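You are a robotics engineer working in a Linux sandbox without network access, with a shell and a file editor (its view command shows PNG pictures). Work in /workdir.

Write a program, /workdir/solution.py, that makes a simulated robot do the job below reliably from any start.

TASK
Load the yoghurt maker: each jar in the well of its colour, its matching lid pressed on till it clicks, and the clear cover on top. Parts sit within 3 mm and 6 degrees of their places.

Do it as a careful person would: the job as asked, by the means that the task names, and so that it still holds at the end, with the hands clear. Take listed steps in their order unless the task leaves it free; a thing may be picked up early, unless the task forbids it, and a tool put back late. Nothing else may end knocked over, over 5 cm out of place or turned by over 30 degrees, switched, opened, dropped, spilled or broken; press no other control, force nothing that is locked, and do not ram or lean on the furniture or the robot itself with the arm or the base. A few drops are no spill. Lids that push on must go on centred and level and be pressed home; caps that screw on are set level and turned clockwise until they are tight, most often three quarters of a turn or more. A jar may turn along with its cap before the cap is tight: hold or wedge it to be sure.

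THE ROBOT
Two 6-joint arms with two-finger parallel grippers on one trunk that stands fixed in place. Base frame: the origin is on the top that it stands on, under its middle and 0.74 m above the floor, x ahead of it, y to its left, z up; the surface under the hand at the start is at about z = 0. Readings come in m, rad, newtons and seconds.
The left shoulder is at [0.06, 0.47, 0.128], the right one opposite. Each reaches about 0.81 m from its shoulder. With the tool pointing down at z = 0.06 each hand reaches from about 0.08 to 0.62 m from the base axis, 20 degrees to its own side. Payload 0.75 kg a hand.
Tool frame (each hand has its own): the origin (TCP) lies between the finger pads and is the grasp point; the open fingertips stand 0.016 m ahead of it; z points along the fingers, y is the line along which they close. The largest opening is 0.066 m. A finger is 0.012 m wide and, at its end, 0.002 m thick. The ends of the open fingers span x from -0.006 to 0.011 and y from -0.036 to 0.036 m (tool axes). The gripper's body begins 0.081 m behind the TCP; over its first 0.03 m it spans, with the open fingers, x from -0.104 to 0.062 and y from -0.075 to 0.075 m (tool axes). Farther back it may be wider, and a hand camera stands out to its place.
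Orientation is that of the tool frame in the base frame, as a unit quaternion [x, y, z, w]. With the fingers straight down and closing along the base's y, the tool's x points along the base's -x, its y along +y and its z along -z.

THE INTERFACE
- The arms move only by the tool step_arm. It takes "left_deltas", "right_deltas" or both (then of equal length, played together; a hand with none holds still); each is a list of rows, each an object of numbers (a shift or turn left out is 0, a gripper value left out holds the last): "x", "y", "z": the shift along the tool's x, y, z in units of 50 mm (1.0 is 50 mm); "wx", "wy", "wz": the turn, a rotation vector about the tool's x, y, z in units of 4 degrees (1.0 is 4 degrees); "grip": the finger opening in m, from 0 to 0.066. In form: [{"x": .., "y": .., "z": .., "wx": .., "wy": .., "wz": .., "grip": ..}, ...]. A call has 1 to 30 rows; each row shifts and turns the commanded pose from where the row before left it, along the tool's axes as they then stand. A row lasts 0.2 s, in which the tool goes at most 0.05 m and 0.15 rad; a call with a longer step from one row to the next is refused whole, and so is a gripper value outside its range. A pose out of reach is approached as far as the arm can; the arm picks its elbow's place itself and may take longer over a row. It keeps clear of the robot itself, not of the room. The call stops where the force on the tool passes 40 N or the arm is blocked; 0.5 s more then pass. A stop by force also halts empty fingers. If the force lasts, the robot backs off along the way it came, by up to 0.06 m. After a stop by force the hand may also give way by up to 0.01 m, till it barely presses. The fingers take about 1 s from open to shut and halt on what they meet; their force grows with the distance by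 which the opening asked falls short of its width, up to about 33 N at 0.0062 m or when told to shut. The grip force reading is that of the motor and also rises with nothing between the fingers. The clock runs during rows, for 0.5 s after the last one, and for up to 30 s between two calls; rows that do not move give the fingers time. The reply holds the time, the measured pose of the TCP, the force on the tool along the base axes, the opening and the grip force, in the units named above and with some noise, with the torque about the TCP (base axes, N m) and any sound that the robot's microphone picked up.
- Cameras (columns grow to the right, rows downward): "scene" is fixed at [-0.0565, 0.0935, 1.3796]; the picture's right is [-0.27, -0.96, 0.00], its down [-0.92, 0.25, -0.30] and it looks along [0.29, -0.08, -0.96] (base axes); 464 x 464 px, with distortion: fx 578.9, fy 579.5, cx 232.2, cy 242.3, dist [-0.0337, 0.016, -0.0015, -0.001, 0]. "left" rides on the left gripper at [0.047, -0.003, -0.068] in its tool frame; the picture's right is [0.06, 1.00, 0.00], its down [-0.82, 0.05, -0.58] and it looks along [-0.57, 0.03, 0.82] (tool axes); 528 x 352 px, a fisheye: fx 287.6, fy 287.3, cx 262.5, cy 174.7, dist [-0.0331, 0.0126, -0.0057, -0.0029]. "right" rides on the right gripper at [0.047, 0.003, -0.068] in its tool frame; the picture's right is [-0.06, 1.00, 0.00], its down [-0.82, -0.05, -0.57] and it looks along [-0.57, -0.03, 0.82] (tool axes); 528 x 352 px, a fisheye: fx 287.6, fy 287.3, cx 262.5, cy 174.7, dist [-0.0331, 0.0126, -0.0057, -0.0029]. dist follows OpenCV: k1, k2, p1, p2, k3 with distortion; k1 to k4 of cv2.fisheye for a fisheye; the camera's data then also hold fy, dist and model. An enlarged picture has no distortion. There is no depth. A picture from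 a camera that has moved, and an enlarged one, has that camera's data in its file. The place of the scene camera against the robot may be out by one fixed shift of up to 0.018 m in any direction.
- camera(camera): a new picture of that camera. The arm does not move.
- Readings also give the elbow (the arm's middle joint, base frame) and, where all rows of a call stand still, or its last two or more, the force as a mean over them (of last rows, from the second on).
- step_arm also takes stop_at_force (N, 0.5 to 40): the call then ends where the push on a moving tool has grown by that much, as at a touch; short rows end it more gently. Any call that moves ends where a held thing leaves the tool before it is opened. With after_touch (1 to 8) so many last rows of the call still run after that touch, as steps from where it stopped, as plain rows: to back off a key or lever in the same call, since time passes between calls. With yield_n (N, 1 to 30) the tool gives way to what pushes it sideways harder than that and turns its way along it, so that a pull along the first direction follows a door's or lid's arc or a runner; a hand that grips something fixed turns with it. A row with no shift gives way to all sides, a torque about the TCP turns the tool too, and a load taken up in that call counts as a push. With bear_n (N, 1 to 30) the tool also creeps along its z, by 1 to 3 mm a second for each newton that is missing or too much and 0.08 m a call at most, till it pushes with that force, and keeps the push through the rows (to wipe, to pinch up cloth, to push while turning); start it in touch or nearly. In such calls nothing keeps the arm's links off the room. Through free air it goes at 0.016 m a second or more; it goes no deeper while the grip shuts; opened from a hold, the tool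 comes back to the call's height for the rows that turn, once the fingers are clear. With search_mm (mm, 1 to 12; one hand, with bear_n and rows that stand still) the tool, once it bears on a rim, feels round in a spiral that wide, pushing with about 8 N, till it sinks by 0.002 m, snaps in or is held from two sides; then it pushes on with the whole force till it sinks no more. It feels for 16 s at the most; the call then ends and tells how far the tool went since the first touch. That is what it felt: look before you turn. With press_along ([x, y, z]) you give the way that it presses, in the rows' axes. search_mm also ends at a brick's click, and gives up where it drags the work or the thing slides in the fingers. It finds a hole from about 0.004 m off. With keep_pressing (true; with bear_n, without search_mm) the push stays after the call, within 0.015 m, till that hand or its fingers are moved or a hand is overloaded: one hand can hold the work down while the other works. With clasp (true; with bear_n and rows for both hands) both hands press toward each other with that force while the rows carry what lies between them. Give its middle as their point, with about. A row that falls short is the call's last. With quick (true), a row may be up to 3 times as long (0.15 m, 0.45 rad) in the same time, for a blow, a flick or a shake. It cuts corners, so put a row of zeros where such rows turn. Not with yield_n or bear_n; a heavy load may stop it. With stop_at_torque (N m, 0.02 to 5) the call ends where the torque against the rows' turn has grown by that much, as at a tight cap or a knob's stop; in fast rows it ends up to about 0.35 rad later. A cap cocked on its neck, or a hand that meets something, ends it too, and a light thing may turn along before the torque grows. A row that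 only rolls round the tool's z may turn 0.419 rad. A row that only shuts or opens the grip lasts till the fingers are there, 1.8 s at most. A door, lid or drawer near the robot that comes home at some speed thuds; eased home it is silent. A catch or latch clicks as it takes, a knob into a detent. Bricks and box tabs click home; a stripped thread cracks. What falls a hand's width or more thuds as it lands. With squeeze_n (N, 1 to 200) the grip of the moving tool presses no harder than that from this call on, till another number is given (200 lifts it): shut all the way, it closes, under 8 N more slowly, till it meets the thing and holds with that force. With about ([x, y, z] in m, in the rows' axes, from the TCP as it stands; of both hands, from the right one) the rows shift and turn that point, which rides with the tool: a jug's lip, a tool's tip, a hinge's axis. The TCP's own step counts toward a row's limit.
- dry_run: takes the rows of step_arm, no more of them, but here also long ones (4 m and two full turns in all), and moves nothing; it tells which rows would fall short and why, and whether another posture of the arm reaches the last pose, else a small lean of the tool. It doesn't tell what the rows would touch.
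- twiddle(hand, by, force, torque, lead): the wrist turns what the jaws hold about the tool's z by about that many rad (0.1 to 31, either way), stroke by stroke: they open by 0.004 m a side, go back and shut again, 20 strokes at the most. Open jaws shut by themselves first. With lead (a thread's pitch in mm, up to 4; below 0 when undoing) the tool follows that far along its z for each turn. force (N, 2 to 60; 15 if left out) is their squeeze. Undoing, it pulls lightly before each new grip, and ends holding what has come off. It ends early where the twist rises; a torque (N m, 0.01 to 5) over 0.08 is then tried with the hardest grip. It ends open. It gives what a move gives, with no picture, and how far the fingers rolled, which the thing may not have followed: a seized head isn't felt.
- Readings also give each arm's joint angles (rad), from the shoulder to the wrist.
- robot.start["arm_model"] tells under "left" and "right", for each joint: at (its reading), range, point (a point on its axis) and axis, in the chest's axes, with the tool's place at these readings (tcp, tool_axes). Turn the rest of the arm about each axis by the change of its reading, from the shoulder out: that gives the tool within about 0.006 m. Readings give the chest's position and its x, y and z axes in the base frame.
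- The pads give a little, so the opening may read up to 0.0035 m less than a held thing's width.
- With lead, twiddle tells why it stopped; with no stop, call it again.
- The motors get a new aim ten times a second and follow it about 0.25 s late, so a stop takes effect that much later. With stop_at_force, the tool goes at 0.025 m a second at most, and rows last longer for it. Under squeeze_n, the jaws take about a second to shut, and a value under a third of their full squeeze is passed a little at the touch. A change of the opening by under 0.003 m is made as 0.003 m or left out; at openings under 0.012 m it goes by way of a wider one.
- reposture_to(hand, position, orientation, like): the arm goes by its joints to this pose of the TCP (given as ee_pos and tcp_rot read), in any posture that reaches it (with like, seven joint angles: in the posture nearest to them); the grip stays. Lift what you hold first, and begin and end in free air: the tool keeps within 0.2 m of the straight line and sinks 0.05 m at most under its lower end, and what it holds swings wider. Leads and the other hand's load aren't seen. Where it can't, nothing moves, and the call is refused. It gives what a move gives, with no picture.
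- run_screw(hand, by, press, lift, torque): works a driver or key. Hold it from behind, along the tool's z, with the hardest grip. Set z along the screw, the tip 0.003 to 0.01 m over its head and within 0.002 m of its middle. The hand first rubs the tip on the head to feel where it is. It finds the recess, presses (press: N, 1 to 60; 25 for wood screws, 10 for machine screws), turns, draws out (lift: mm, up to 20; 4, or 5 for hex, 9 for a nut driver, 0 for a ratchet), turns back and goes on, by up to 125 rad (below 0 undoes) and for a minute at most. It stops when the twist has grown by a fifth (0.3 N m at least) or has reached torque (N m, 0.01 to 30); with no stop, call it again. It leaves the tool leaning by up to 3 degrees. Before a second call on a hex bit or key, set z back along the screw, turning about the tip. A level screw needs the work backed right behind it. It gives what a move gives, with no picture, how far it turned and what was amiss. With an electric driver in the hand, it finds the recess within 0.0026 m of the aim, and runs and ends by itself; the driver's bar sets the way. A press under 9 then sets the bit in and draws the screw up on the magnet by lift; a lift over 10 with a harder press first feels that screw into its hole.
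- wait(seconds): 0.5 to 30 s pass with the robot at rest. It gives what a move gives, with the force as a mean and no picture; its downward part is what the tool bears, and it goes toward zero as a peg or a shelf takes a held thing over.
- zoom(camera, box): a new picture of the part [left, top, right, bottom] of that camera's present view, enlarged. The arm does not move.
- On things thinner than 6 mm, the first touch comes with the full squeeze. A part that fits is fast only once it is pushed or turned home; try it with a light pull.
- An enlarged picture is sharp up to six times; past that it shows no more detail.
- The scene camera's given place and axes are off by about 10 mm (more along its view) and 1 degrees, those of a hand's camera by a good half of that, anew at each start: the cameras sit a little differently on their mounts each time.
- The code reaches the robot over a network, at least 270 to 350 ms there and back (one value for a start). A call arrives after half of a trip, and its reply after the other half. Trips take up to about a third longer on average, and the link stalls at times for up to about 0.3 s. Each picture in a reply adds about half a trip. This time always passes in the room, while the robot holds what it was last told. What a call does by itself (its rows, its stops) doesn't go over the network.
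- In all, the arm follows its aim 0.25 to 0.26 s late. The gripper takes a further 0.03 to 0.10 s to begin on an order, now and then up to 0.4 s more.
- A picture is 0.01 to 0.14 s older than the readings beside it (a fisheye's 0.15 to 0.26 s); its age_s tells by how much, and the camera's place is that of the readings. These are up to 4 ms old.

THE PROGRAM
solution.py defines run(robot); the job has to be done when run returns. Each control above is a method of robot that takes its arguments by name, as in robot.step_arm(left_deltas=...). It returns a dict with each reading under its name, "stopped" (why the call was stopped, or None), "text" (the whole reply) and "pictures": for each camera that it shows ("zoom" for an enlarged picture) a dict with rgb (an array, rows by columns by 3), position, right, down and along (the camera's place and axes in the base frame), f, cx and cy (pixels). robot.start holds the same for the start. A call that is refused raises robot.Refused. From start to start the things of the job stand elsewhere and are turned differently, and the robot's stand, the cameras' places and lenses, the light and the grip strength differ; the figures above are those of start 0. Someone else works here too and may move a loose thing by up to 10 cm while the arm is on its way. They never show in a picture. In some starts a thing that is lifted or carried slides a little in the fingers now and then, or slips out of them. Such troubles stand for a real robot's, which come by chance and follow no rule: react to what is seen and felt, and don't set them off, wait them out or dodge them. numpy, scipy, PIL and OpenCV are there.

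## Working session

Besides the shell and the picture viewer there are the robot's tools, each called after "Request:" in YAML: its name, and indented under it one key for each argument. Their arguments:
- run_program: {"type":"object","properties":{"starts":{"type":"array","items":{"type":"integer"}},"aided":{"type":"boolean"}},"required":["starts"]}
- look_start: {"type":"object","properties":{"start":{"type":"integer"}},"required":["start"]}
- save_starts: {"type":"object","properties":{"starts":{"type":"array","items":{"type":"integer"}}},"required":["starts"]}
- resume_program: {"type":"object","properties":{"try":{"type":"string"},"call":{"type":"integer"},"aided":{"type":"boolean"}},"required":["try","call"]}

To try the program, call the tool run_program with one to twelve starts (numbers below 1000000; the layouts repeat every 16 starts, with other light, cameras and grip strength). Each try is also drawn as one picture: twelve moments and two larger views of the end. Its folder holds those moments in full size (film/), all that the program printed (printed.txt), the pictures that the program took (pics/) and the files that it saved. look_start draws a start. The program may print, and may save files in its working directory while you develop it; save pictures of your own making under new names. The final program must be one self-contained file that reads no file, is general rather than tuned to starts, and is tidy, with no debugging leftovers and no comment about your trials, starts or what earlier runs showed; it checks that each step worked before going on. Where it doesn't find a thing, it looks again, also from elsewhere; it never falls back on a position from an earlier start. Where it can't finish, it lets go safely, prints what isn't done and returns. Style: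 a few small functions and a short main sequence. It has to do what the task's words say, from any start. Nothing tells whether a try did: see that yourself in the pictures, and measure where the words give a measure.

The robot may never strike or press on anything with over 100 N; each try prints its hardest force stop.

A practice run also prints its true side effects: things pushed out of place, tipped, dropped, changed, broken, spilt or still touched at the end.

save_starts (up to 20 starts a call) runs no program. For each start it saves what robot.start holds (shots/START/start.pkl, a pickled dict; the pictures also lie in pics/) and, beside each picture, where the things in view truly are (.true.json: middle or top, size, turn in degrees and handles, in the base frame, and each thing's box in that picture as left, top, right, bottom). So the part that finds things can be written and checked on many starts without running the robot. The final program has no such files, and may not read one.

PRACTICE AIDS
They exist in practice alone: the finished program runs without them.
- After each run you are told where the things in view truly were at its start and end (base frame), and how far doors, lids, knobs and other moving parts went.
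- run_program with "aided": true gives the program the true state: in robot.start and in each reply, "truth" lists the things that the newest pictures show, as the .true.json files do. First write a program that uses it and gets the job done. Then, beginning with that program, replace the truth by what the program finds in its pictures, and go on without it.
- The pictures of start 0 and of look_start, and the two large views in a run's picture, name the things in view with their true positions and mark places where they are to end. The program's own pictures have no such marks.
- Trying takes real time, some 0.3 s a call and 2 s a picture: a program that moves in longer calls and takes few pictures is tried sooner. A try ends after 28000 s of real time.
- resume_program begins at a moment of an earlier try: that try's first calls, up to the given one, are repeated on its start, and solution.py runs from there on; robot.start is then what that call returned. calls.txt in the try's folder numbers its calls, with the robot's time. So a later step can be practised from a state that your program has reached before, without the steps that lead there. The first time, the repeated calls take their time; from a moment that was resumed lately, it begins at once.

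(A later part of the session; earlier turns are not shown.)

```bash
cd /workdir && cat src/p3_task.py; cat dev/x1.py; cat dev/dbg.py
```

```text
# ---------------------------------------------------------------- looking around

STATIONS = ([(380, 250, 0, 15), (310, 250, 0, 10), (210, 250, 0, 5), (100, 250, 0, 0)],
            [(200, 400, -40, 0), (330, 400, -40, 10), (330, 130, 20, 10), (170, 140, 20, 0)])


def survey(hands, wanted, scene):
    """Looks over the table, from more places if need be, and enters what it finds in the scene."""
    shots = []
    for stations in STATIONS:
        for hand in hands:
            hand.park()
        for hand in hands:
            for x, y, yaw, tilt in stations:
                hand.travel(pointing((x, y * hand.out, 300), yaw * hand.out, tilt))
                shots.append((hand, hand.picture()))
                hand.calibrate(shots[-1][1])
            hand.park()
        views = [hand.view(picture) for hand, picture in shots]
        found = reconcile(views, sightings(views, wanted, {}))
        if all(key in found for key in wanted):
            break
    for key in set(wanted) - {MAKER}:
        scene.pop(key, None)
    for key, pose in found.items():
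        scene[key] = pose if key[0] == "jar" and lean(pose) > 20 else onto(pose, shift(*pose[:3, 3]))


def onto(pose, target):
    """The pose, brought to the target's place and axis without a roll about that axis."""
    return nudged(pose, np.r_[target[:3, 3] - pose[:3, 3], swing(pose[:3, 2], target[:3, 2])])


def sight(view, key, guess, span, slack):
    """The pose of a thing that should be near the guess."""
    fit = track(view, OUTLINE[key], guess, span, slack)
    if fit.support < 0.45 or key[0] != "jar" and fit.quality < 0.1:
        fit = search(view, key, lambda places: norm(places - guess[:3, 3]) < 130)
        if fit.quality < SURE[key[0]]:
            raise Trouble(f"the {title(key)} is not where it was")
    return fit.pose


# ---------------------------------------------------------------- taking and setting down

def take(move, scene, key):
    """Closes in on a part, looking at each stage, and grips it. False if it lies otherwise than planned."""
    hand, grip = move.hand, grasp(key[0], move.tilt)
    planned = squared(scene[key]) @ turn(z=move.roll)
    hand.travel(planned @ grip @ shift(25, 0, -90))
    pose = onto(planned, sight(hand.look(), key, planned, 30, (15, 15)))
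    if norm(middle(key[0], pose) - middle(key[0], planned)) > 30 or norm(gap(pose, planned)[3:]) > 13:
        scene[key] = pose
        return False
    for back in (45, 18, 0):
        for _ in range(3):
            hand.move(pose @ grip @ shift(z=-back))
            last, pose = pose, onto(pose, sight(hand.look(), key, pose, 9, (5, 2)))
            if norm(gap(last, pose)[:3]) > 15:
                scene[key] = pose
                hand.move(hand.pose @ shift(z=back - 80))
                return False
            off = (np.linalg.inv(hand.pose) @ pose @ grip)[:3, 3] - back * UP
            if norm(off * (1, 1, 0.8)) < 2.5 + back / 12:
                break
    hand.hold = np.linalg.inv(hand.pose) @ pose
    hand.grip(0)
    if not hand.has(key[0]):
        raise Trouble(f"the {title(key)} is not in the grip")
    hand.load, hand.clicked = key, False
    see_load(hand, afresh=True)
    return True


def see_load(hand, afresh=False):
    """Looks, measures how the part sits in the fingers if it has slid, and blanks it out of the view."""
    view = hand.look()
    held = hand.pose @ hand.hold
    top = view.fit(OUTLINE[hand.load][:1], held, (5, 0.1))
    if afresh or top.support < 0.45 or norm(gap(held, top.pose)[:3]) > 1.5:
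        fit = track(view, OUTLINE[hand.load], held, 9, (4, 6))
        if fit.support > 0.35:
            hand.hold = np.linalg.inv(hand.pose) @ onto(held, fit.pose)
    hide_part(view, hand.load[0], hand.pose @ hand.hold)
    return view


def hide_part(view, kind, pose):
    view.hide(hull("knob", pose @ shift(z=60), 1) if kind == "cover" else hull(kind, pose, 1))


def steer(hand, target):
    """The tool pose that brings the part in the hand to a target."""
    return onto(hand.pose @ hand.hold, target) @ np.linalg.inv(hand.hold)


def bring(move, key):
    """Carries the part to above its target."""
    hand = move.hand
    tool = move.target @ turn(z=move.target_roll) @ np.linalg.inv(hand.hold)
    hand.travel(raised(tool, np.r_[HAND_POINTS, hull(key[0], hand.hold)]))


def bear(hand, force, seconds):
    """Sinks straight down till it presses with that force."""
    hand.play([{}] * int(seconds * 5), bear_n=force, press_along=[float(v) for v in -hand.pose[2, :3]])


def let_go(hand):
    hand.load = None
    hand.grip(min(OPEN, hand.width + 13))
    hand.move(hand.pose @ shift(z=-50))
    hand.grip(OPEN)


def set_down(move, scene, key):
    hand = move.hand
    bring(move, key)
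    see_load(hand)
    hand.move(shift(z=20) @ steer(hand, move.target), 20)
    bear(hand, 3, 2.6)
    scene[key] = hand.pose @ hand.hold
    let_go(hand)


# ---------------------------------------------------------------- seating

ENTRY = dict(jar=26, lid=10, cover=10)


def see_maker(view, scene, key):
    """Measures where the maker stands while a part is brought to it."""
    if key == COVER:
        fit = track(view, LOADED_MAKER, scene[MAKER], 30, (10, 4))
        if fit.support < 0.28:
            raise Trouble("the maker is not where it was")
        return fit.pose
    maker = sight(view, MAKER, scene[MAKER], 24, (10, 4))
    for other in PARTS[:PARTS.index(key)]:
        hide_part(view, other[0], seat(maker, other))
    return view.fit(OUTLINE[MAKER], maker, (5, 3), (3, 2, 2)).pose


def over_seat(hand, scene):
    """Looks, and tells the pose of the part in the hand relative to its seat."""
    scene[MAKER] = see_maker(see_load(hand), scene, hand.load)
    return np.linalg.inv(seat(scene[MAKER], hand.load)) @ hand.pose @ hand.hold


def lower(hand, scene, height, pace):
    """Brings the part level to a height over its seat; the maker's axis shows the true vertical."""
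    step = gap(hand.pose, steer(hand, seat(scene[MAKER], hand.load) @ shift(z=height)))
    step[:3] = turn(*swing(scene[MAKER][:3, 2], UP))[:3, :3] @ step[:3]
    goal = nudged(hand.pose, step)
    hand.move(goal, pace)
    return goal


def line_up(hand, scene, height):
    """Lowers the part in stages, looking at it and its seat, till it is centred and level at a height."""
    for look in range(12):
        place = over_seat(hand, scene)
        if norm(place[:2, 3]) < 1 + look / 10 and lean(place) < 1.5 + look / 10 and -2 < place[2, 3] - height < 4:
            return
        above = max(0, place[2, 3] - height)
        lower(hand, scene, height + (above if norm(place[:2, 3]) > 8 else max(0, above - 15) / 3), 12)
    raise Trouble(f"the {title(hand.load)} does not line up")


def enter(hand, scene):
    """Starts the part into its seat with a light push; if it catches on the rim, lifts it and aims anew."""
    kind = hand.load[0]
    for _ in range(5):
        line_up(hand, scene, ENTRY[kind] + 3)
        goal = lower(hand, scene, ENTRY[kind] - 8, 3)
        place = over_seat(hand, scene)
        if hand.clicked or place[2, 3] < ENTRY[kind] - 4.5 or kind == "lid" and norm(place[:2, 3]) < 1.5 and lean(place) < 3:
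            return
        hand.move(shift(*gap(goal, hand.pose)[:3] + 3 * UP) @ hand.pose)
    raise Trouble(f"the {title(hand.load)} does not go in")


def press(hand, force):
    """Pushes straight down till the force has grown by that much, and eases off."""
    start = hand.pose
    reply = hand.play([as_row(start, shift(z=-4) @ start)] * 20, stop_at_force=force)
    if not reply["stopped"]:
        hand.move(shift(z=hand.pose[2, 3] - start[2, 3] + 80) @ hand.pose)


def seat_part(hand, scene):
    """Puts the part in the hand into its seat; a lid is pressed till it clicks."""
    enter(hand, scene)
    if hand.load[0] == "lid":
        for force in (20, 28, 33):
            if not hand.clicked:
                press(hand, force)
        if not hand.clicked:
            raise Trouble(f"the {title(hand.load)} does not click")
        return
    for force in (4, 6, 8):
        lower(hand, scene, 2, 4)
        bear(hand, force, 1.4)
        if over_seat(hand, scene)[2, 3] < 4.5:
            return
    raise Trouble(f"the {title(hand.load)} does not go home")


def is_seated(hand, scene, key):
    """Looks whether a part that was let go has stayed in its place."""
    view = hand.look()
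    fit = track(view, OUTLINE[key], seat(scene[MAKER], key), 12, (5, 2))
    hide_part(view, key[0], fit.pose)
    scene[MAKER], scene[key] = see_maker(view, scene, key), fit.pose
    if fit.support < 0.2:
        raise Trouble(f"the {title(key)} does not show in its seat")
    place = np.linalg.inv(seat(scene[MAKER], key)) @ fit.pose
    return norm(middle(key[0], place) - middle(key[0], shift())) < 10 and lean(place) < 15


# ---------------------------------------------------------------- the job

def install(hands, scene, key):
    """Gets a part into its seat, by way of free spots where it has to be stood up or handed over."""
    for _ in range(8):
        move = plan(hands, scene, key)
        hands[1 - hands.index(move.hand)].park()
        try:
            if not take(move, scene, key):
                continue
            if not move.final:
                set_down(move, scene, key)
                continue
            bring(move, key)
            seat_part(move.hand, scene)
        except (Trouble, move.hand.robot.Refused):
            give_up_move(hands, scene, move)
            raise
        let_go(move.hand)
        if is_seated(move.hand, scene, key):
            return
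    raise Trouble(f"the {title(key)} does not get into its seat")


def give_up_move(hands, scene, move):
    """Leaves the hand open and clear, with what it still holds set down on a free spot."""
    hand = move.hand
    if hand.load and hand.has(hand.load[0]):
        set_down(plan_aside(hands, scene, move), scene, hand.load)
    else:
        hand.load = None
        hand.grip(OPEN)
        hand.move(hand.pose @ shift(z=-50))


def run(robot):
    hands, scene = [Hand(robot, side) for side in ("left", "right")], {}
    todo = list(PARTS)
    for _ in range(4):
        try:
            survey(hands, todo + [MAKER, BOARD, LEAFLET], scene)
            while todo:
                install(hands, scene, todo[0])
                todo.pop(0)
            break
        except (Trouble, robot.Refused) as trouble:
            print("Starting afresh:", trouble)
    for hand in hands:
        hand.park()
    print("Not done: " + ", ".join(map(title, todo)) if todo else "The yoghurt maker is loaded.")
def wall(radius, start, end, count=12, least=-1):
    across, z = np.linspace(start, end, count).T
    def points(eye):
        out = norm(eye[:, :2])
        half = np.degrees(np.arccos(np.minimum(1, radius / (out + 1e-9))))
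        seen = np.where(out - radius > least * norm(eye - z.mean() * UP), 0, np.nan)
        return polar(radius, bearing(eye)[:, None] + half[:, None] * across) + (z + seen[:,None])[..., None] * UP
    return points
def path(name, radius, corners, least):
    return [Stroke(name, wall(radius, a, b, 16 if a[1] == b[1] else 6, least)) for a, b in zip(corners, corners[1:])]
def JO(c,V):
    label=path(c,25.2,[(-1, 28), (1, 28), (1, 54), (-1, 54), (-1, 28)],.06)
    o=[Stroke("grey", disc(20.3, 68), True)]+label
    if 'b' in V: o+=[Stroke('grey',wall(22.7,(-.9,4.5),(.9,4.5),16,.1))]
    if 's' in V: o+=[Stroke('grey',wall(22.7,(-1,26),(-1,5),6,.4)),Stroke('grey',wall(22.7,(1,5),(1,26),6,.4))]
    if 't' in V:
        w=wall(20.3,(.9,68),(-.9,68),14,.3)
        o+=[Stroke('grey',lambda eye:w(eye)+np.where(eye[:,2]-68<.1*norm(eye),0,np.nan)[:,None,None])]
    return o
def setj(V):
    for c in COLOURS: OUTLINE['jar',c]=JO(c,V)
UNS=0
def contrast(self, outline, poses, width):
    agree, seen = {}, {}
    for stroke in outline:
        _, pixels, normal, length = self.trace(stroke, poses)
        a,b=(self.colours(pixels + s * width * normal) for s in (-1, 1))
        fall = tint(stroke.tint,a) - np.maximum(tint(stroke.tint,b), TINT_FLOOR.get(stroke.tint, -9))
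        if stroke.crisp and UNS: fall=np.maximum(fall,UNS*norm(np.log((a+12)/(b+12))))
        weight, group = np.minimum(length, 3), stroke.tint in COLOURS
        agree[group] = agree.get(group, 0) + np.nansum(np.clip(fall / 0.25, -0.5, 1) * weight, 1)
        seen[group] = seen.get(group, 10) + np.nansum(np.where(np.isnan(fall), 0.4, 1) * weight, 1)
    return np.prod([np.maximum(agree[g] / seen[g], 0.01) for g in agree], 0) ** (1 / len(agree))
View.contrast=contrast
RE=(7,5,3,2)
def hold_fit2(v,key,hold):
    O=OUTLINE[key]; P=v.tool@slid(hold); order=np.argsort(-v.contrast([s for s in O if s.tint in COLOURS],P,W))
    return max((v.fit(O,P[i],SL,RE) for i in order[:COUNT]),key=lambda f:f.support)
PEN=0.2
def evidence(self, outline, poses, width):
    total=0
    for stroke in outline:
        _, pixels, normal, length = self.trace(stroke, poses)
        a,b=(self.colours(pixels + s * width * normal) for s in (-1, 1))
        fall = tint(stroke.tint,a) - np.maximum(tint(stroke.tint,b), TINT_FLOOR.get(stroke.tint, -9))
        if stroke.crisp and UNS: fall=np.maximum(fall,UNS*norm(np.log((a+12)/(b+12))))
        total=total+np.nansum((np.clip(fall / 0.25, -0.5, 1)-PEN) * np.minimum(length, 3), 1)
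    return total
def hold_fit3(v,key,hold):
    O=OUTLINE[key]; P=v.tool@slid(hold); order=np.argsort(-evidence(v,O,P,W))
    return max((v.fit(O,P[i],SL,RE) for i in order[:COUNT]),key=lambda f:f.support)
def near(hold,a=9):
    return np.array([shift(*PAD)@turn(y=p)@shift(x,0,z)@shift(*-PAD)@hold for p,x,z in lattice(np.arange(-a,a+1,3),np.arange(-8,9,2),np.arange(-10,11,2))])


# ======== dev tail
import sys, pickle, traceback, time
np.set_printoptions(precision=1,suppress=True,linewidth=200)
NAMES={('jar','blue'):'blueberry yoghurt jar',('jar','red'):'cherry yoghurt jar',('jar','green'):'apple yoghurt jar',('jar','yellow'):'lemon yoghurt jar',('maker',None):'yoghurt maker',('cover',None):'clear cover',('board',None):'yoghurt board',('leaflet',None):'yoghurt leaflet'}|{('lid',c):c+' jar lid' for c in COLOURS}
class Logger:
    def __init__(s,robot):
        s.r=robot; s.start=robot.start; s.Refused=robot.Refused; s.log=[('start',{},robot.start)]; s.last=dict(robot.start); s.T={}; s.notes=[]; s.lines=[]
    def __getattr__(s,n):
        f=getattr(s.r,n)
        def g(**k):
            r=f(**k); s.log.append((n,k,r)); s.last.update(r)
            for t in r.get('truth',[]): s.T[t['name']]=t
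            if r.get('stopped') or r.get('heard'): say('   !',n,str(r.get('stopped'))[:110],r.get('heard'))
            return r
        return g
def say(*a): LG.lines.append('[%d] '%(len(LG.log)-1)+' '.join(map(str,a)))
def tc(key):
    t=LG.T.get(NAMES[key]); return (1000*np.array(t['centre']),t['tilt']) if t else (np.full(3,np.nan),np.nan)
def seat_err(key):
    m=LG.T.get(NAMES[MAKER])
    if not m: return ''
    M=shift(*1000*np.array(m['centre'][:2]))@turn(z=m['yaw']); c,t=tc(key)
    return '%s t%s'%(c-middle(key[0],seat(M,key)),t)
def wrapf(name,after=None,before=None):
    f=globals()[name]
    def g(*a,**k):
        if before: before(*a,**k)
        r=f(*a,**k)
        if after: after(r,*a,**k)
        return r
    globals()[name]=g
def note(kind,view,key,fit): LG.notes.append((len(LG.log)-1,kind,key,fit,view.eye,view.tool))
wrapf('plan',lambda m,h,s,key:say('PLAN',title(key),m.hand.side,'tilt',m.tilt,'roll',m.roll,'to',m.target[:3,3],'final' if m.final else '','cost',np.array(plan.cost)))
def okey(o): return [k for k in OUTLINE if OUTLINE[k] is o or k==MAKER and o is LOADED_MAKER][0]
wrapf('track',lambda f,v,o,g,*a:(note('track',v,okey(o),f),say('  track',title(okey(o)),'s%d q%d'%(100*f.support,100*f.quality),gap(g,onto(g,f.pose)))))
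wrapf('see_maker',lambda r,v,s,k:note('maker',v,MAKER,Fit(r,0,0)))
wrapf('take',lambda r,m,s,key:say(' took',r,'w %.1f'%m.hand.width,gap(np.linalg.inv(grasp(key[0],m.tilt)),m.hand.hold) if r else ''))
wrapf('survey',lambda r,h,w,s:(LG.notes.append((len(LG.log)-1,'scene',dict(s),[(x.nominal,x.mount) for x in h])),say('SURVEY missing',[k for k in w if k not in s],[(gap(x.nominal,x.mount.pose)[:3],round(x.mount.support,2)) for x in h])))
wrapf('over_seat',lambda r,h,s:(LG.notes.append((len(LG.log)-1,'over',h.load,Fit(h.pose@h.hold,0,0),h.pose@h.mount.pose,h.pose)),say('   off',s[MAKER][:3,:3]@r[:3,3] if 0 else turn(z=bearing(s[MAKER][:3,0]))[:3,:3]@r[:3,3],'t%.1f'%lean(r),'true',seat_err(h.load),'Fz',LG.last[h.side+'_force'][2])))
wrapf('enter',lambda r,h,s:say(' entered'))
wrapf('press',lambda r,h,f:say(' press',f,h.clicked,'F',LG.last[h.side+'_force'],seat_err(h.load)))
_z=[0]
wrapf('bear',lambda r,h,*a,**k:say(' bear',a,k,'moved',h.pose[:3,3]-_z[0],'F',LG.last[h.side+'_force']),lambda h,*a,**k:_z.__setitem__(0,h.pose[:3,3]))
wrapf('is_seated',lambda r,h,s,k:say(' SEATED',r,title(k),turn(z=bearing(s[MAKER][:3,0]))[:3,:3]@(np.linalg.inv(seat(s[MAKER],k))@s[k])[:3,3],'t%.1f'%lean(np.linalg.inv(s[MAKER])@s[k]),'true',seat_err(k)))
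wrapf('set_down',lambda r,m,s,k:say(' set down',middle(k[0],s[k]),tc(k)))
wrapf('give_up_move',None,lambda *a:say(' TROUBLE',sys.exc_info()[1]))
_print=print
def print(*a): _print(*a); say('PRINT',*a)
_run=run
def run(robot):
    global LG
    LG=Logger(robot)
    try: (globals().get('experiment') or _run)(LG)
    except Exception: say(traceback.format_exc()); _print(traceback.format_exc()[-120:])
    finally:
        pickle.dump(LG.log,open('log.pkl','wb')); pickle.dump([tuple(tuple(x) if isinstance(x,Fit) else x for x in n) if n[1]!='scene' else (n[0],n[1],n[2],[(a,tuple(b)) for a,b in n[3]]) for n in LG.notes],open('notes.pkl','wb')); open('trace.txt','w').write('\n'.join(LG.lines)+'\n')
```

```bash
cd /workdir; cat dev/bh.py; cat dev/bs.py; cat dev/t9.py; cat dev/build.sh; ls runs | tail -20; nproc
```

```text
"""in-hand benchmark: X='code' python dev/bh.py kind"""
import sys; sys.path.insert(0,'/workdir/dev')
from rv import *
import sol
from multiprocessing import Pool
def slid(hold):
    return np.array([shift(*PAD)@turn(y=p)@shift(x,0,z)@shift(*-PAD)@hold for p,x,z in lattice(np.arange(-24,25,3),np.arange(-8,9,2),np.arange(-10,11,2))])
sol.slid=slid; sol.COUNT=3; sol.W=2; sol.SL=(2,3)
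def hold_fit(v,key,hold):
    return v.best(OUTLINE[key],v.tool@slid(hold),W,SL,COUNT)
sol.hold_fit=hold_fit
exec(os.environ.get('X',''),sol.__dict__); globals().update({k:v for k,v in sol.__dict__.items() if k[0]!='_'})
B=[b for b in pickle.load(open('/workdir/dev/bench.pkl','rb')) if b['key'][0]==sys.argv[1] and b['lean']<16]
def unpack(p,cam):
    p=dict(p); p['rgb']=cv2.imdecode(p['rgb'],1); v=snapshot(p,*cam); v.pic=p; return v
def job(j):
    b=B[j]; v=unpack(b['pic'],b['cam']); key=b['key']; f=hold_fit(v,key,np.linalg.inv(grasp(key[0],b['tilt'])))
    e=turn(z=-heading(v.tool))[:3,:3]@(middle(key[0],f.pose)-b['centre'])
    return np.r_[e,lean(np.linalg.inv(b['M'])@f.pose)-b['lean'],100*f.support,100*f.quality],f
if __name__=='__main__':
    RR=Pool(2).map(job,range(len(B))); R=np.array([r[0] for r in RR]); T=np.array([b['tilt'] for b in B]); H=np.array([b['h'] for b in B])
    for name,m in (('t<10 out',(T<10)&(H>15)),('t>=10 out',(T>=10)&(H>15)),('t<10 in',(T<10)&(H<=15)),('t>=10 in',(T>=10)&(H<=15))):
        r=R[m]; print(name.ljust(10),len(r),'med',np.median(r[:,:4],0),'|90|',np.percentile(abs(r[:,:4]),90,0),'max',abs(r[:,:4]).max(0),'s',np.percentile(r[:,4],[0,10,50]),'q',np.percentile(r[:,5],[0,50]))
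    if '-v' in sys.argv:
        bad=np.argsort(-(norm(R[:,:3])+abs(R[:,3]))*(T>=int(os.environ.get('T',10))))[:6]; ims=[]
        for j in bad:
            b=B[j]; print(b['run'],b['i'],b['tilt'],b['lean'],int(b['h']),R[j]); ims.append(crop(unpack(b['pic'],b['cam']),b['key'],RR[j][1],450))
        vis.save('x',ims,3)
"""survey benchmark for jars: X='code' python dev/bs.py"""
import sys; sys.path.insert(0,'/workdir/dev')
from rv import *
import sol
from multiprocessing import Pool
exec(os.environ.get('X',''),sol.__dict__); globals().update({k:v for k,v in sol.__dict__.items() if k[0]!='_'})
S=pickle.load(open('/workdir/dev/survey.pkl','rb'))
def unpack(p,cam):
    p=dict(p); p['rgb']=cv2.imdecode(p['rgb'],1); v=snapshot(p,*cam); v.pic=p; return v
try: AX=pickle.load(open('/workdir/dev/axes.pkl','rb'))
except: AX={}
def job(j):
    s=S[j]; V=[unpack(*x) for x in s['pics']]; out=[]; L=int(s['run'].split('t')[-1])%16
    for n,c in enumerate(COLOURS):
        key=('jar',c); t=s['T'][NAMES[key]]; C=1000*np.array(t['centre'])
        if t['tilt']<20 and n!=j%4: continue
        F=[search(v,key,lambda p:norm(p-C)<90) for v in V]
        ax=AX.get((L,c),UP) if t['tilt']>20 else UP
        R=[(f.quality,f.support,norm(swing(f.pose[:3,2],ax)),norm(middle('jar',f.pose)-C),i,f.pose[:3,2]) for i,f in enumerate(F) if f.pose is not None]
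        out.append((s['run'],L,c,t['tilt'],t['yaw'],R))
    return out
if __name__=='__main__':
    R=sum(Pool(2).map(job,range(len(S))),[])
    if '-ax' in sys.argv:
        for run,L,c,t,yaw,r in sorted(R,key=lambda x:x[1]):
            if t>20: print(run,L,c,t,yaw,[(int(100*x[0]),int(bearing(x[5])),int(norm(swing(UP,x[5])))) for x in sorted(r,key=lambda x:-x[0])[:4]])
    for name,sel in (('lying',lambda t:t>20),('upright',lambda t:t<=20)):
        right=np.array([max([x[0] for x in r if x[2]<14 and x[3]<45]+[0]) for run,L,c,t,yaw,r in R if sel(t)]); wrong=np.array([max([x[0] for x in r if not(x[2]<14 and x[3]<45)]+[0]) for run,L,c,t,yaw,r in R if sel(t)])
        print(name,len(right),'right q',100*np.percentile(right,[0,10,50]),'wrong q',100*np.percentile(wrong,[50,90,100]),'ratio%',100*np.sort(wrong/(right+1e-3))[-4:],[x[0][4:] for x,a,b in zip([x for x in R if sel(x[3])],right,wrong) if b>.8*a])
from tv import *
L=pickle.load(open('/workdir/dev/layouts.pkl','rb'))
class Fake: start=pickle.load(open('/workdir/shots/3/start.pkl','rb'))
hands=[Hand(Fake,s) for s in ('left','right')]
def scene_of(T,flip):
    S={}
    for k,n in NAMES.items():
        if n not in T: continue
        t=T[n]; c=1000*np.array(t['centre'])
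        if k==LEAFLET: S[k]=shift(c[0],c[1])@turn(z=t['yaw']+90)@shift(-96.5)
        elif k==BOARD: S[k]=shift(c[0],c[1])@turn(z=t['yaw'])
        else:
            R=turn(z=t['yaw'])
            if t['tilt']==90: R=turn(z=t['yaw']+90+180*flip)@turn(y=90)
            elif t['tilt']>30: R=turn(y=t['tilt'])
            elif t['tilt']>0:
                d=carry(np.linalg.inv(shift(*1000*np.array(T['yoghurt board']['centre']))),c[None])[0]
                R=turn(z=bearing(d*(abs(d)>105)))@turn(y=t['tilt'])
            S[k]=shift(*c)@R@shift(z=-BODY[k[0]].height/2)
    return S
if __name__=='__main__':
  for n in map(int,sys.argv[1:]) if sys.argv[1:] else range(16):
    for flip in (0,1):
        S=scene_of(L[n],flip); t0=time.time(); o=''
        ly=[k for k in S if k[0]=='jar' and lean(S[k])>80]
        if flip and not ly: continue
        for key in ly if flip else [(k,c) for k in ('jar','lid') for c in COLOURS]+[COVER]:
            o+=' |%s%s'%(key[0][0],(key[1] or ' ')[0])
            for i in range(4):
                try: m=plan(hands,S,key)
                except Trouble as e: o+=' FAIL%s'%(np.array(plan.cost).round()); break
                S[key]=m.target; o+=' %s%d:%d'%(m.hand.side[0].upper(),m.tilt,plan.cost[0])+('' if m.final or key[0]=='lid' else '(%d,%d%s)'%(*m.target[:2,3],' ly' if lean(m.target)>45 else ''))
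                if m.final: break
        print(n,flip,'%.0fs'%(time.time()-t0),o)
#!/bin/sh
# build.sh [extra files]: solution.py from src parts (+ dev tails)
cd /workdir; cat src/p1_vision.py src/p2_motion.py src/p3_task.py > dev/sol.py; cat dev/sol.py "$@" > solution.py
009_start51
010_start6
011_start2
011_start21
011_start6
012_start2
012_start21
012_start6
013_start1
013_start21
013_start6
013_start7
014_start10
014_start11
014_start12
014_start13
014_start3
014_start4
014_start8
014_start9
2
```

```bash
cd /workdir && grep "^\[" runs/014_start9/trace.txt | cut -c1-170 | head -150
```

```text
[22] SURVEY missing [] [(array([ 4.9, -1.7, -1.6]), np.float64(0.97)), (array([1.4, 2.5, 5.5]), np.float64(0.97))]
[22] PLAN blue jar left tilt -45 roll 180 to [ 90. 195.   0.]  cost [185.2  38.3]
[25]   track blue jar s81 q5 [-10.5   9.7 -13.    0.9   0.1  -3.8]
[27]   track blue jar s82 q5 [ 0.5 -2.   2.  -0.   0.  -0.3]
[29]   track blue jar s79 q3 [ 0.8 -1.   1.4 -0.5  0.   0.4]
[31]   track blue jar s42 q0 [-0.2 -0.5  1.4 -0.4  0.1 -0.4]
[31]  TROUBLE the blue jar is not where it was
[33] PRINT Starting afresh: the blue jar is not where it was
[54] SURVEY missing [] [(array([ 4.9, -1.7, -1.6]), np.float64(0.97)), (array([1.5, 2.5, 5.5]), np.float64(0.97))]
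[54] PLAN blue jar left tilt -45 roll 180 to [ 90. 195.   0.]  cost [185.2  38.3]
[57]   track blue jar s84 q5 [-10.3   8.8 -11.6   0.7   0.1  -3. ]
[59]   track blue jar s81 q5 [ 0.8 -1.6  2.3 -0.   0.  -0.2]
[61]   track blue jar s76 q3 [ 0.4 -1.1  1.5 -0.5  0.   0.2]
[63]   track blue jar s65 q0 [ 0.1 -0.8 -0.   0.1  0.  -0.4]
[65]   track blue jar s77 q0 [-1.6 -0.  -0.1  0.2  0.1 -1.7]
[65]  took True w 49.2 [-0.5 -1.9 -0.2  1.3  0.4  1.6]
[71]  bear (3, 2.6) {} moved [  0.2  -0.1 -14.8] F [-1.7, -0.7, 1.5]
[74]  set down [ 90.9 194.5  41.4] (array([101., 206.,  36.]), 0)
[74] PLAN blue jar left tilt 10 roll 0 to [216.6 -46.2  14. ] final cost [14.6  1.5]
[78]   track blue jar s80 q38 [11.2 -1.3 -2.1 -1.3 -1.6  0. ]
[80]   track blue jar s74 q24 [-1.2  2.5 -1.8  0.   0.2 -0. ]
[82]   track blue jar s80 q32 [-1.6  0.9  0.3  0.2 -0.1  0. ]
[84]   track blue jar s81 q35 [-1.1  0.6 -0.6 -0.1  0.  -0. ]
[86]   track blue jar s93 q43 [ 0.  -0.5  0.5 -0.1  0.  -0. ]
[86]  took True w 48.6 [ 0.8 -0.2 -1.7  0.4 -0.1 -0.1]
[90]   track maker s96 q52 [ 2.5  0.7  0.6  0.  -2.   0. ]
[90]    off [ 1.3 -0.5 96.6] t2.1 true [ 4.3 -0.9 96. ] t2 Fz 1.5
[92]   track maker s95 q44 [-2.6 -1.2  0.9 -0.4 -0.3 -0. ]
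[92]    off [ 0.   2.1 43.4] t0.8 true [ 0.3  1.1 43. ] t0 Fz -3.0
[94]   track maker s95 q45 [-1.   0.1 -0.1  0.2  0.1  0. ]
[94]    off [-0.  -0.8 32.5] t0.5 true [ 0.3 -0.9 32. ] t1 Fz -0.6
[96]   track maker s96 q47 [-0.2 -0.1 -0.  -0.   0.  -0. ]
[96]    off [ 0.1 -2.3 26.3] t1.0 true [ 0.3 -1.9 26. ] t1 Fz 8.3
[98]   track blue jar s67 q15 [ 0.   0.1  1.  -0.5 -0.3 -0. ]
[98]   track maker s96 q46 [ 1.  -0.1  0.2 -0.1 -0.1 -0. ]
[98]    off [ 1.2 -4.3 40.1] t1.3 true [ 1.3 -3.9 39. ] t1 Fz -6.7
[100]   track blue jar s73 q20 [ 0.   0.  -1.1  0.5  0.3  0. ]
[100]   track maker s95 q51 [-0.9  0.3 -0.2  0.2  0.1  0. ]
[100]    off [-1.  -1.  25.4] t0.5 true [ 0.3 -1.9 25. ] t0 Fz 4.5
[102]   track maker s94 q50 [ 0.2 -0.1  0.2  0.  -0.   0. ]
[102]    off [ 0.8 -0.1 25.1] t0.6 true [ 1.3 -0.9 25. ] t0 Fz -2.1
[104]   track maker s96 q48 [-0.1  0.3  0.  -0.   0.  -0. ]
[104]    off [-2.2 -1.1 29.1] t0.4 true [-1.7 -1.9 29. ] t0 Fz -2.7
[106]   track maker s96 q48 [ 0.2 -0.3 -0.1  0.   0.   0. ]
[106]    off [ 0.3  0.4 29.1] t0.3 true [ 0.3  0.1 29. ] t0 Fz -1.3
[108]   track maker s95 q50 [-0.6  0.1 -0.2 -0.  -0.  -0. ]
[108]    off [ 0.2  0.1 20. ] t0.5 true [ 0.3  0.1 20. ] t1 Fz 2.0
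[108]  entered
[110]  bear (4, 1.4) {} moved [ 0.2 -1.   0. ] F [-1.9, 5.7, 3.0]
[111]   track maker s96 q55 [-1.   0.1  0.1  0.   0.   0. ]
[111]    off [-0.6 -0.9  0.2] t0.4 true [ 0.3 -1.9  0. ] t0 Fz 3.0
[115]   track blue jar s60 q10 [ 2.3 -1.7  0.9 -0.5 -0.5 -0. ]
[115]   track maker s96 q76 [ 2.7 -0.3  0.4 -0.  -0.  -0. ]
[115]  SEATED True blue jar [-0.2 -1.2  0.5] t0.7 true [ 0.3 -1.9  0. ] t0
[115] PLAN red jar left tilt 15 roll 300 to [296.1 -46.   17.1] final cost [79.7  7.9]
[118]   track red jar s75 q38 [ 1.   6.4  0.1  1.5 -1.7 -0. ]
[120]   track red jar s71 q37 [-1.  -1.4  0.6 -0.  -0.2 -0. ]
[122]   track red jar s75 q41 [-1.2 -0.8 -0.2 -0.   0.1  0. ]
[124]   track red jar s76 q40 [0.  0.2 0.2 0.  0.  0. ]
[126]   track red jar s73 q38 [-0.5 -0.5 -0.3 -0.2 -0.  -0. ]
[128]   track red jar s73 q38 [-0.3  0.   0.1 -0.   0.1  0. ]
[130]   track red jar s83 q47 [-0.2 -0.  -0.2 -0.   0.1  0. ]
[130]  took True w 48.6 [ 0.6 -0.1 -0.3  0.2  0.1 -0.2]
[134]   track maker s96 q52 [ 2.5  2.  -3.2  0.1 -0.1  0. ]
[134]    off [ 3.4 -0.1 96.4] t0.6 true [ 5.1 -0.3 96. ] t1 Fz -1.4
[136]   track maker s94 q45 [-2.6 -0.5  0.3  0.1 -0.1  0. ]
[136]    off [ 2.4  2.1 43.9] t0.3 true [ 3.1  1.7 44. ] t1 Fz 0.5
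[138]   track maker s92 q43 [-1.  -0.2  0.2  0.   0.1  0. ]
[138]    off [ 0.7 -1.1 35.4] t0.6 true [ 1.1 -1.3 35. ] t1 Fz 2.1
[140]   track maker s89 q39 [-0.4  0.4 -0.1  0.1  0.1  0. ]
[140]    off [ 0.   0.2 28.6] t0.1 true [ 1.1 -0.3 28. ] t1 Fz -0.7
[142]   track maker s83 q31 [-0.7  0.1 -0.   0.1  0.   0. ]
[142]    off [-0.4  0.1 18.7] t0.2 true [ 0.1 -0.3 18. ] t1 Fz 1.9
[142]  entered
[144]  bear (4, 1.4) {} moved [ 0.5 -0.7 -1.6] F [0.4, 1.0, 3.8]
[145]   track red jar s62 q22 [-0.4  0.6  0.1  0.7  0.4  0. ]
[145]   track maker s74 q17 [-1.2 -0.   0.4  0.   0.4 -0. ]
[145]    off [ 0.3 -0.6  0.4] t0.3 true [ 1.1 -1.3  0. ] t0 Fz 3.8
[149]   track red jar s66 q5 [ 1.7 -1.   1.2 -0.3  0.4 -0. ]
[149]   track maker s86 q48 [ 2.5 -0.3  0.7  0.2 -0.2  0. ]
[149]  SEATED True red jar [-0.4 -0.9  0.3] t0.8 true [ 1.1 -1.3  0. ] t0
[149] PLAN green jar left tilt 0 roll 0 to [135.  75.   0.]  cost [139.6   0.9]
[152]   track green jar s65 q14 [ 1.7  5.7 -0.6  0.9 -0.6 -0. ]
[154]   track green jar s65 q3 [-1.5 -0.4 -1.5 -0.   0.   0. ]
[156]   track green jar s64 q3 [-0.5 -0.1 -0.  -0.  -0.  -0. ]
[158]   track green jar s62 q13 [-0.5 -0.5  0.1  0.1 -0.2 -0. ]
[160]   track green jar s68 q25 [-0.5 -0.4  0.2 -0.  -0.7 -0. ]
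[162]   track green jar s71 q29 [ 0.4  0.   0.4  0.1 -0.1  0. ]
[164]   track green jar s74 q31 [ 0.1 -0.5  0.  -0.1 -0.  -0. ]
[164]  took True w 49.2 [ 0.9 -0.  -0.4  0.1  0.1  0. ]
[169]  bear (3, 2.6) {} moved [  0.2  -0.4 -19.3] F [-0.8, -0.5, 2.4]
[172]  set down [137.1  74.8  40.6] (array([140.,  83.,  36.]), 0)
[172] PLAN green jar right tilt 10 roll 120 to [ 295.4 -124.2   15.3] final cost [34.2 21.2]
[176]   track green jar s70 q31 [ 0.3 -1.4 -4.1 -0.6  1.3  0. ]
[178]   track green jar s68 q24 [ 3.2  0.3 -0.1 -0.9 -0.4  0. ]
[180]   track green jar s69 q29 [ 1.5  0.4  0.4 -0.  -0.   0. ]
[182]   track green jar s74 q35 [ 0.4  0.  -0.  -0.2  0.3 -0. ]
[184]   track green jar s87 q41 [-0.4  0.2  0.6  0.1  0.2 -0. ]
[184]  took True w 48.6 [-0.5  0.4  0.1 -0.5 -0.1  0.1]
[187]   track maker s96 q47 [-6.6  0.9  3.  -0.9  4.2 -0. ]
[187]    off [-0.2 -1.8 90.6] t3.2 true [-3.3 -0.1 91. ] t4 Fz -0.4
[189]   track maker s95 q44 [ 2.3  0.9  0.7  0.6  0.5 -0. ]
[189]    off [ 0.3  3.3 45.2] t1.2 true [-0.3  4.9 45. ] t1 Fz 2.4
[191]   track maker s89 q38 [ 0.8  0.4  0.5  0.5  0.2 -0. ]
[191]    off [-0.3 -1.  29.1] t0.8 true [-0.3 -0.1 29. ] t0 Fz 2.6
[193]   track maker s81 q35 [ 1.   0.2 -0.1 -0.3 -0.2  0. ]
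[193]    off [-0.1  0.3 17.5] t0.5 true [ 0.7  0.9 17. ] t1 Fz 2.3
[193]  entered
[195]  bear (4, 1.4) {} moved [-0.1  0.4 -2.7] F [0.5, 0.6, 1.4]
[196]   track maker s72 q28 [ 0.9  0.  -0.2 -0.   0.2  0. ]
[196]    off [0.1 0.7 0.3] t0.2 true [0.7 0.9 0. ] t0 Fz 1.4
[200]   track green jar s58 q17 [-4.3  1.3  1.2  0.5  1.2 -0. ]
[200]   track maker s72 q38 [-3.3 -0.   0.9  0.1 -0.2 -0. ]
[200]  SEATED True green jar [-1.1  1.1  0.2] t1.5 true [0.7 0.9 0. ] t0
[200] PLAN yellow jar left tilt 0 roll 0 to [135.  75.   0.]  cost [154.7   0.9]
[203]   track yellow jar s68 q33 [ 2.3  6.7  1.3  1.2 -0.7 -0. ]
[205]   track yellow jar s64 q22 [-2.  -0.9 -1.  -0.1 -0.3 -0. ]
[207]   track yellow jar s64 q32 [-1.2 -0.9  0.6  0.1  0.   0. ]
[209]   track yellow jar s74 q41 [-0.3 -0.4  0.2  0.1 -0.4 -0. ]
[211]   track yellow jar s73 q41 [ 0.5  0.4  1.1 -0.8 -0.2 -0. ]
[211]  took True w 49.2 [ 0.6 -0.5 -0.4  0.7 -0.5 -0. ]
[216]  bear (3, 2.6) {} moved [  0.6  -0.5 -18.9] F [0.4, -1.9, 1.9]
[219]  set down [136.3  74.   37.1] (array([138.,  81.,  36.]), 0)
[219] PLAN yellow jar right tilt 10 roll 120 to [ 213.6 -122.8   20. ] final cost [50.1 22.4]
[224]   track yellow jar s72 q43 [-1.4 -2.  -0.5 -0.2  2.   0. ]
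[226]   track yellow jar s73 q36 [ 3.  -0.8  0.3 -1.5  0.2  0.1]
[228]   track yellow jar s79 q45 [ 1.8  0.8  0.2  0.2 -0.5  0. ]
[230]   track yellow jar s74 q40 [ 0.1  0.3  0.1  0.2 -0.2 -0. ]
[232]   track yellow jar s74 q43 [ 0.6 -0.3 -0.3 -0.3  0.1  0. ]
[234]   track yellow jar s82 q47 [-0.5  0.4  0.7  0.3 -0.2 -0. ]
[234]  took True w 48.6 [-1.1 -0.   1.8 -0.2 -0.1 -0. ]
[237]   track maker s85 q37 [-2.4 -5.3 -7.6 -0.9 -0.1  0. ]
[237]    off [-3.2  9.2 98.5] t1.3 true [-3.1  8.3 98. ] t2 Fz -1.2
[239]   track maker s87 q38 [-0.4 -0.1  0.1 -0.3  0.4  0. ]
[239]    off [-0.1 -0.1 98.7] t0.1 true [-0.1 -0.7 98. ] t1 Fz -1.7
[241]   track maker s94 q45 [ 3.4 -0.2  0.2 -0.2  0.1  0. ]
[241]    off [ 0.1 -0.1 46.7] t0.3 true [ 0.9  0.3 47. ] t1 Fz 1.8
[243]   track maker s92 q40 [ 1.2 -0.5 -0.8 -0.5  0.4  0. ]
[243]    off [-0.5  0.7 29.5] t0.8 true [-0.1  1.3 30. ] t1 Fz 2.6
[245]   track maker s80 q33 [ 0.4  0.3  0.4  0.  -0.1 -0. ]
[245]    off [-1.1  0.2 18.1] t0.4 true [-0.1  0.3 18. ] t1 Fz 2.7
[245]  entered
[247]  bear (4, 1.4) {} moved [ 0.2  0.9 -2.1] F [0.5, 0.7, 0.1]
[248]   track maker s70 q28 [ 1.5  0.1 -0.3  0.1 -0.  -0. ]
[248]    off [0.5 0.3 0.3] t0.2 true [0.9 0.3 0. ] t0 Fz 0.1
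[252]   track yellow jar s62 q4 [-3.2 -0.1  0.4  0.3 -0.2 -0. ]
[252]   track maker s74 q41 [-3.8 -0.8 -0.3 -0.1  0.1  0. ]
[252]  SEATED True yellow jar [0.4 0.9 0.6] t0.5 true [0.9 1.3 0. ] t0
[252] PLAN blue lid left tilt 10 roll 270 to [214.8 -47.9  73.7] final cost [20.   1.6]
[256]   track blue lid s91 q36 [ 1.5  3.9  0.6  1.3 -2.3 -0. ]
```

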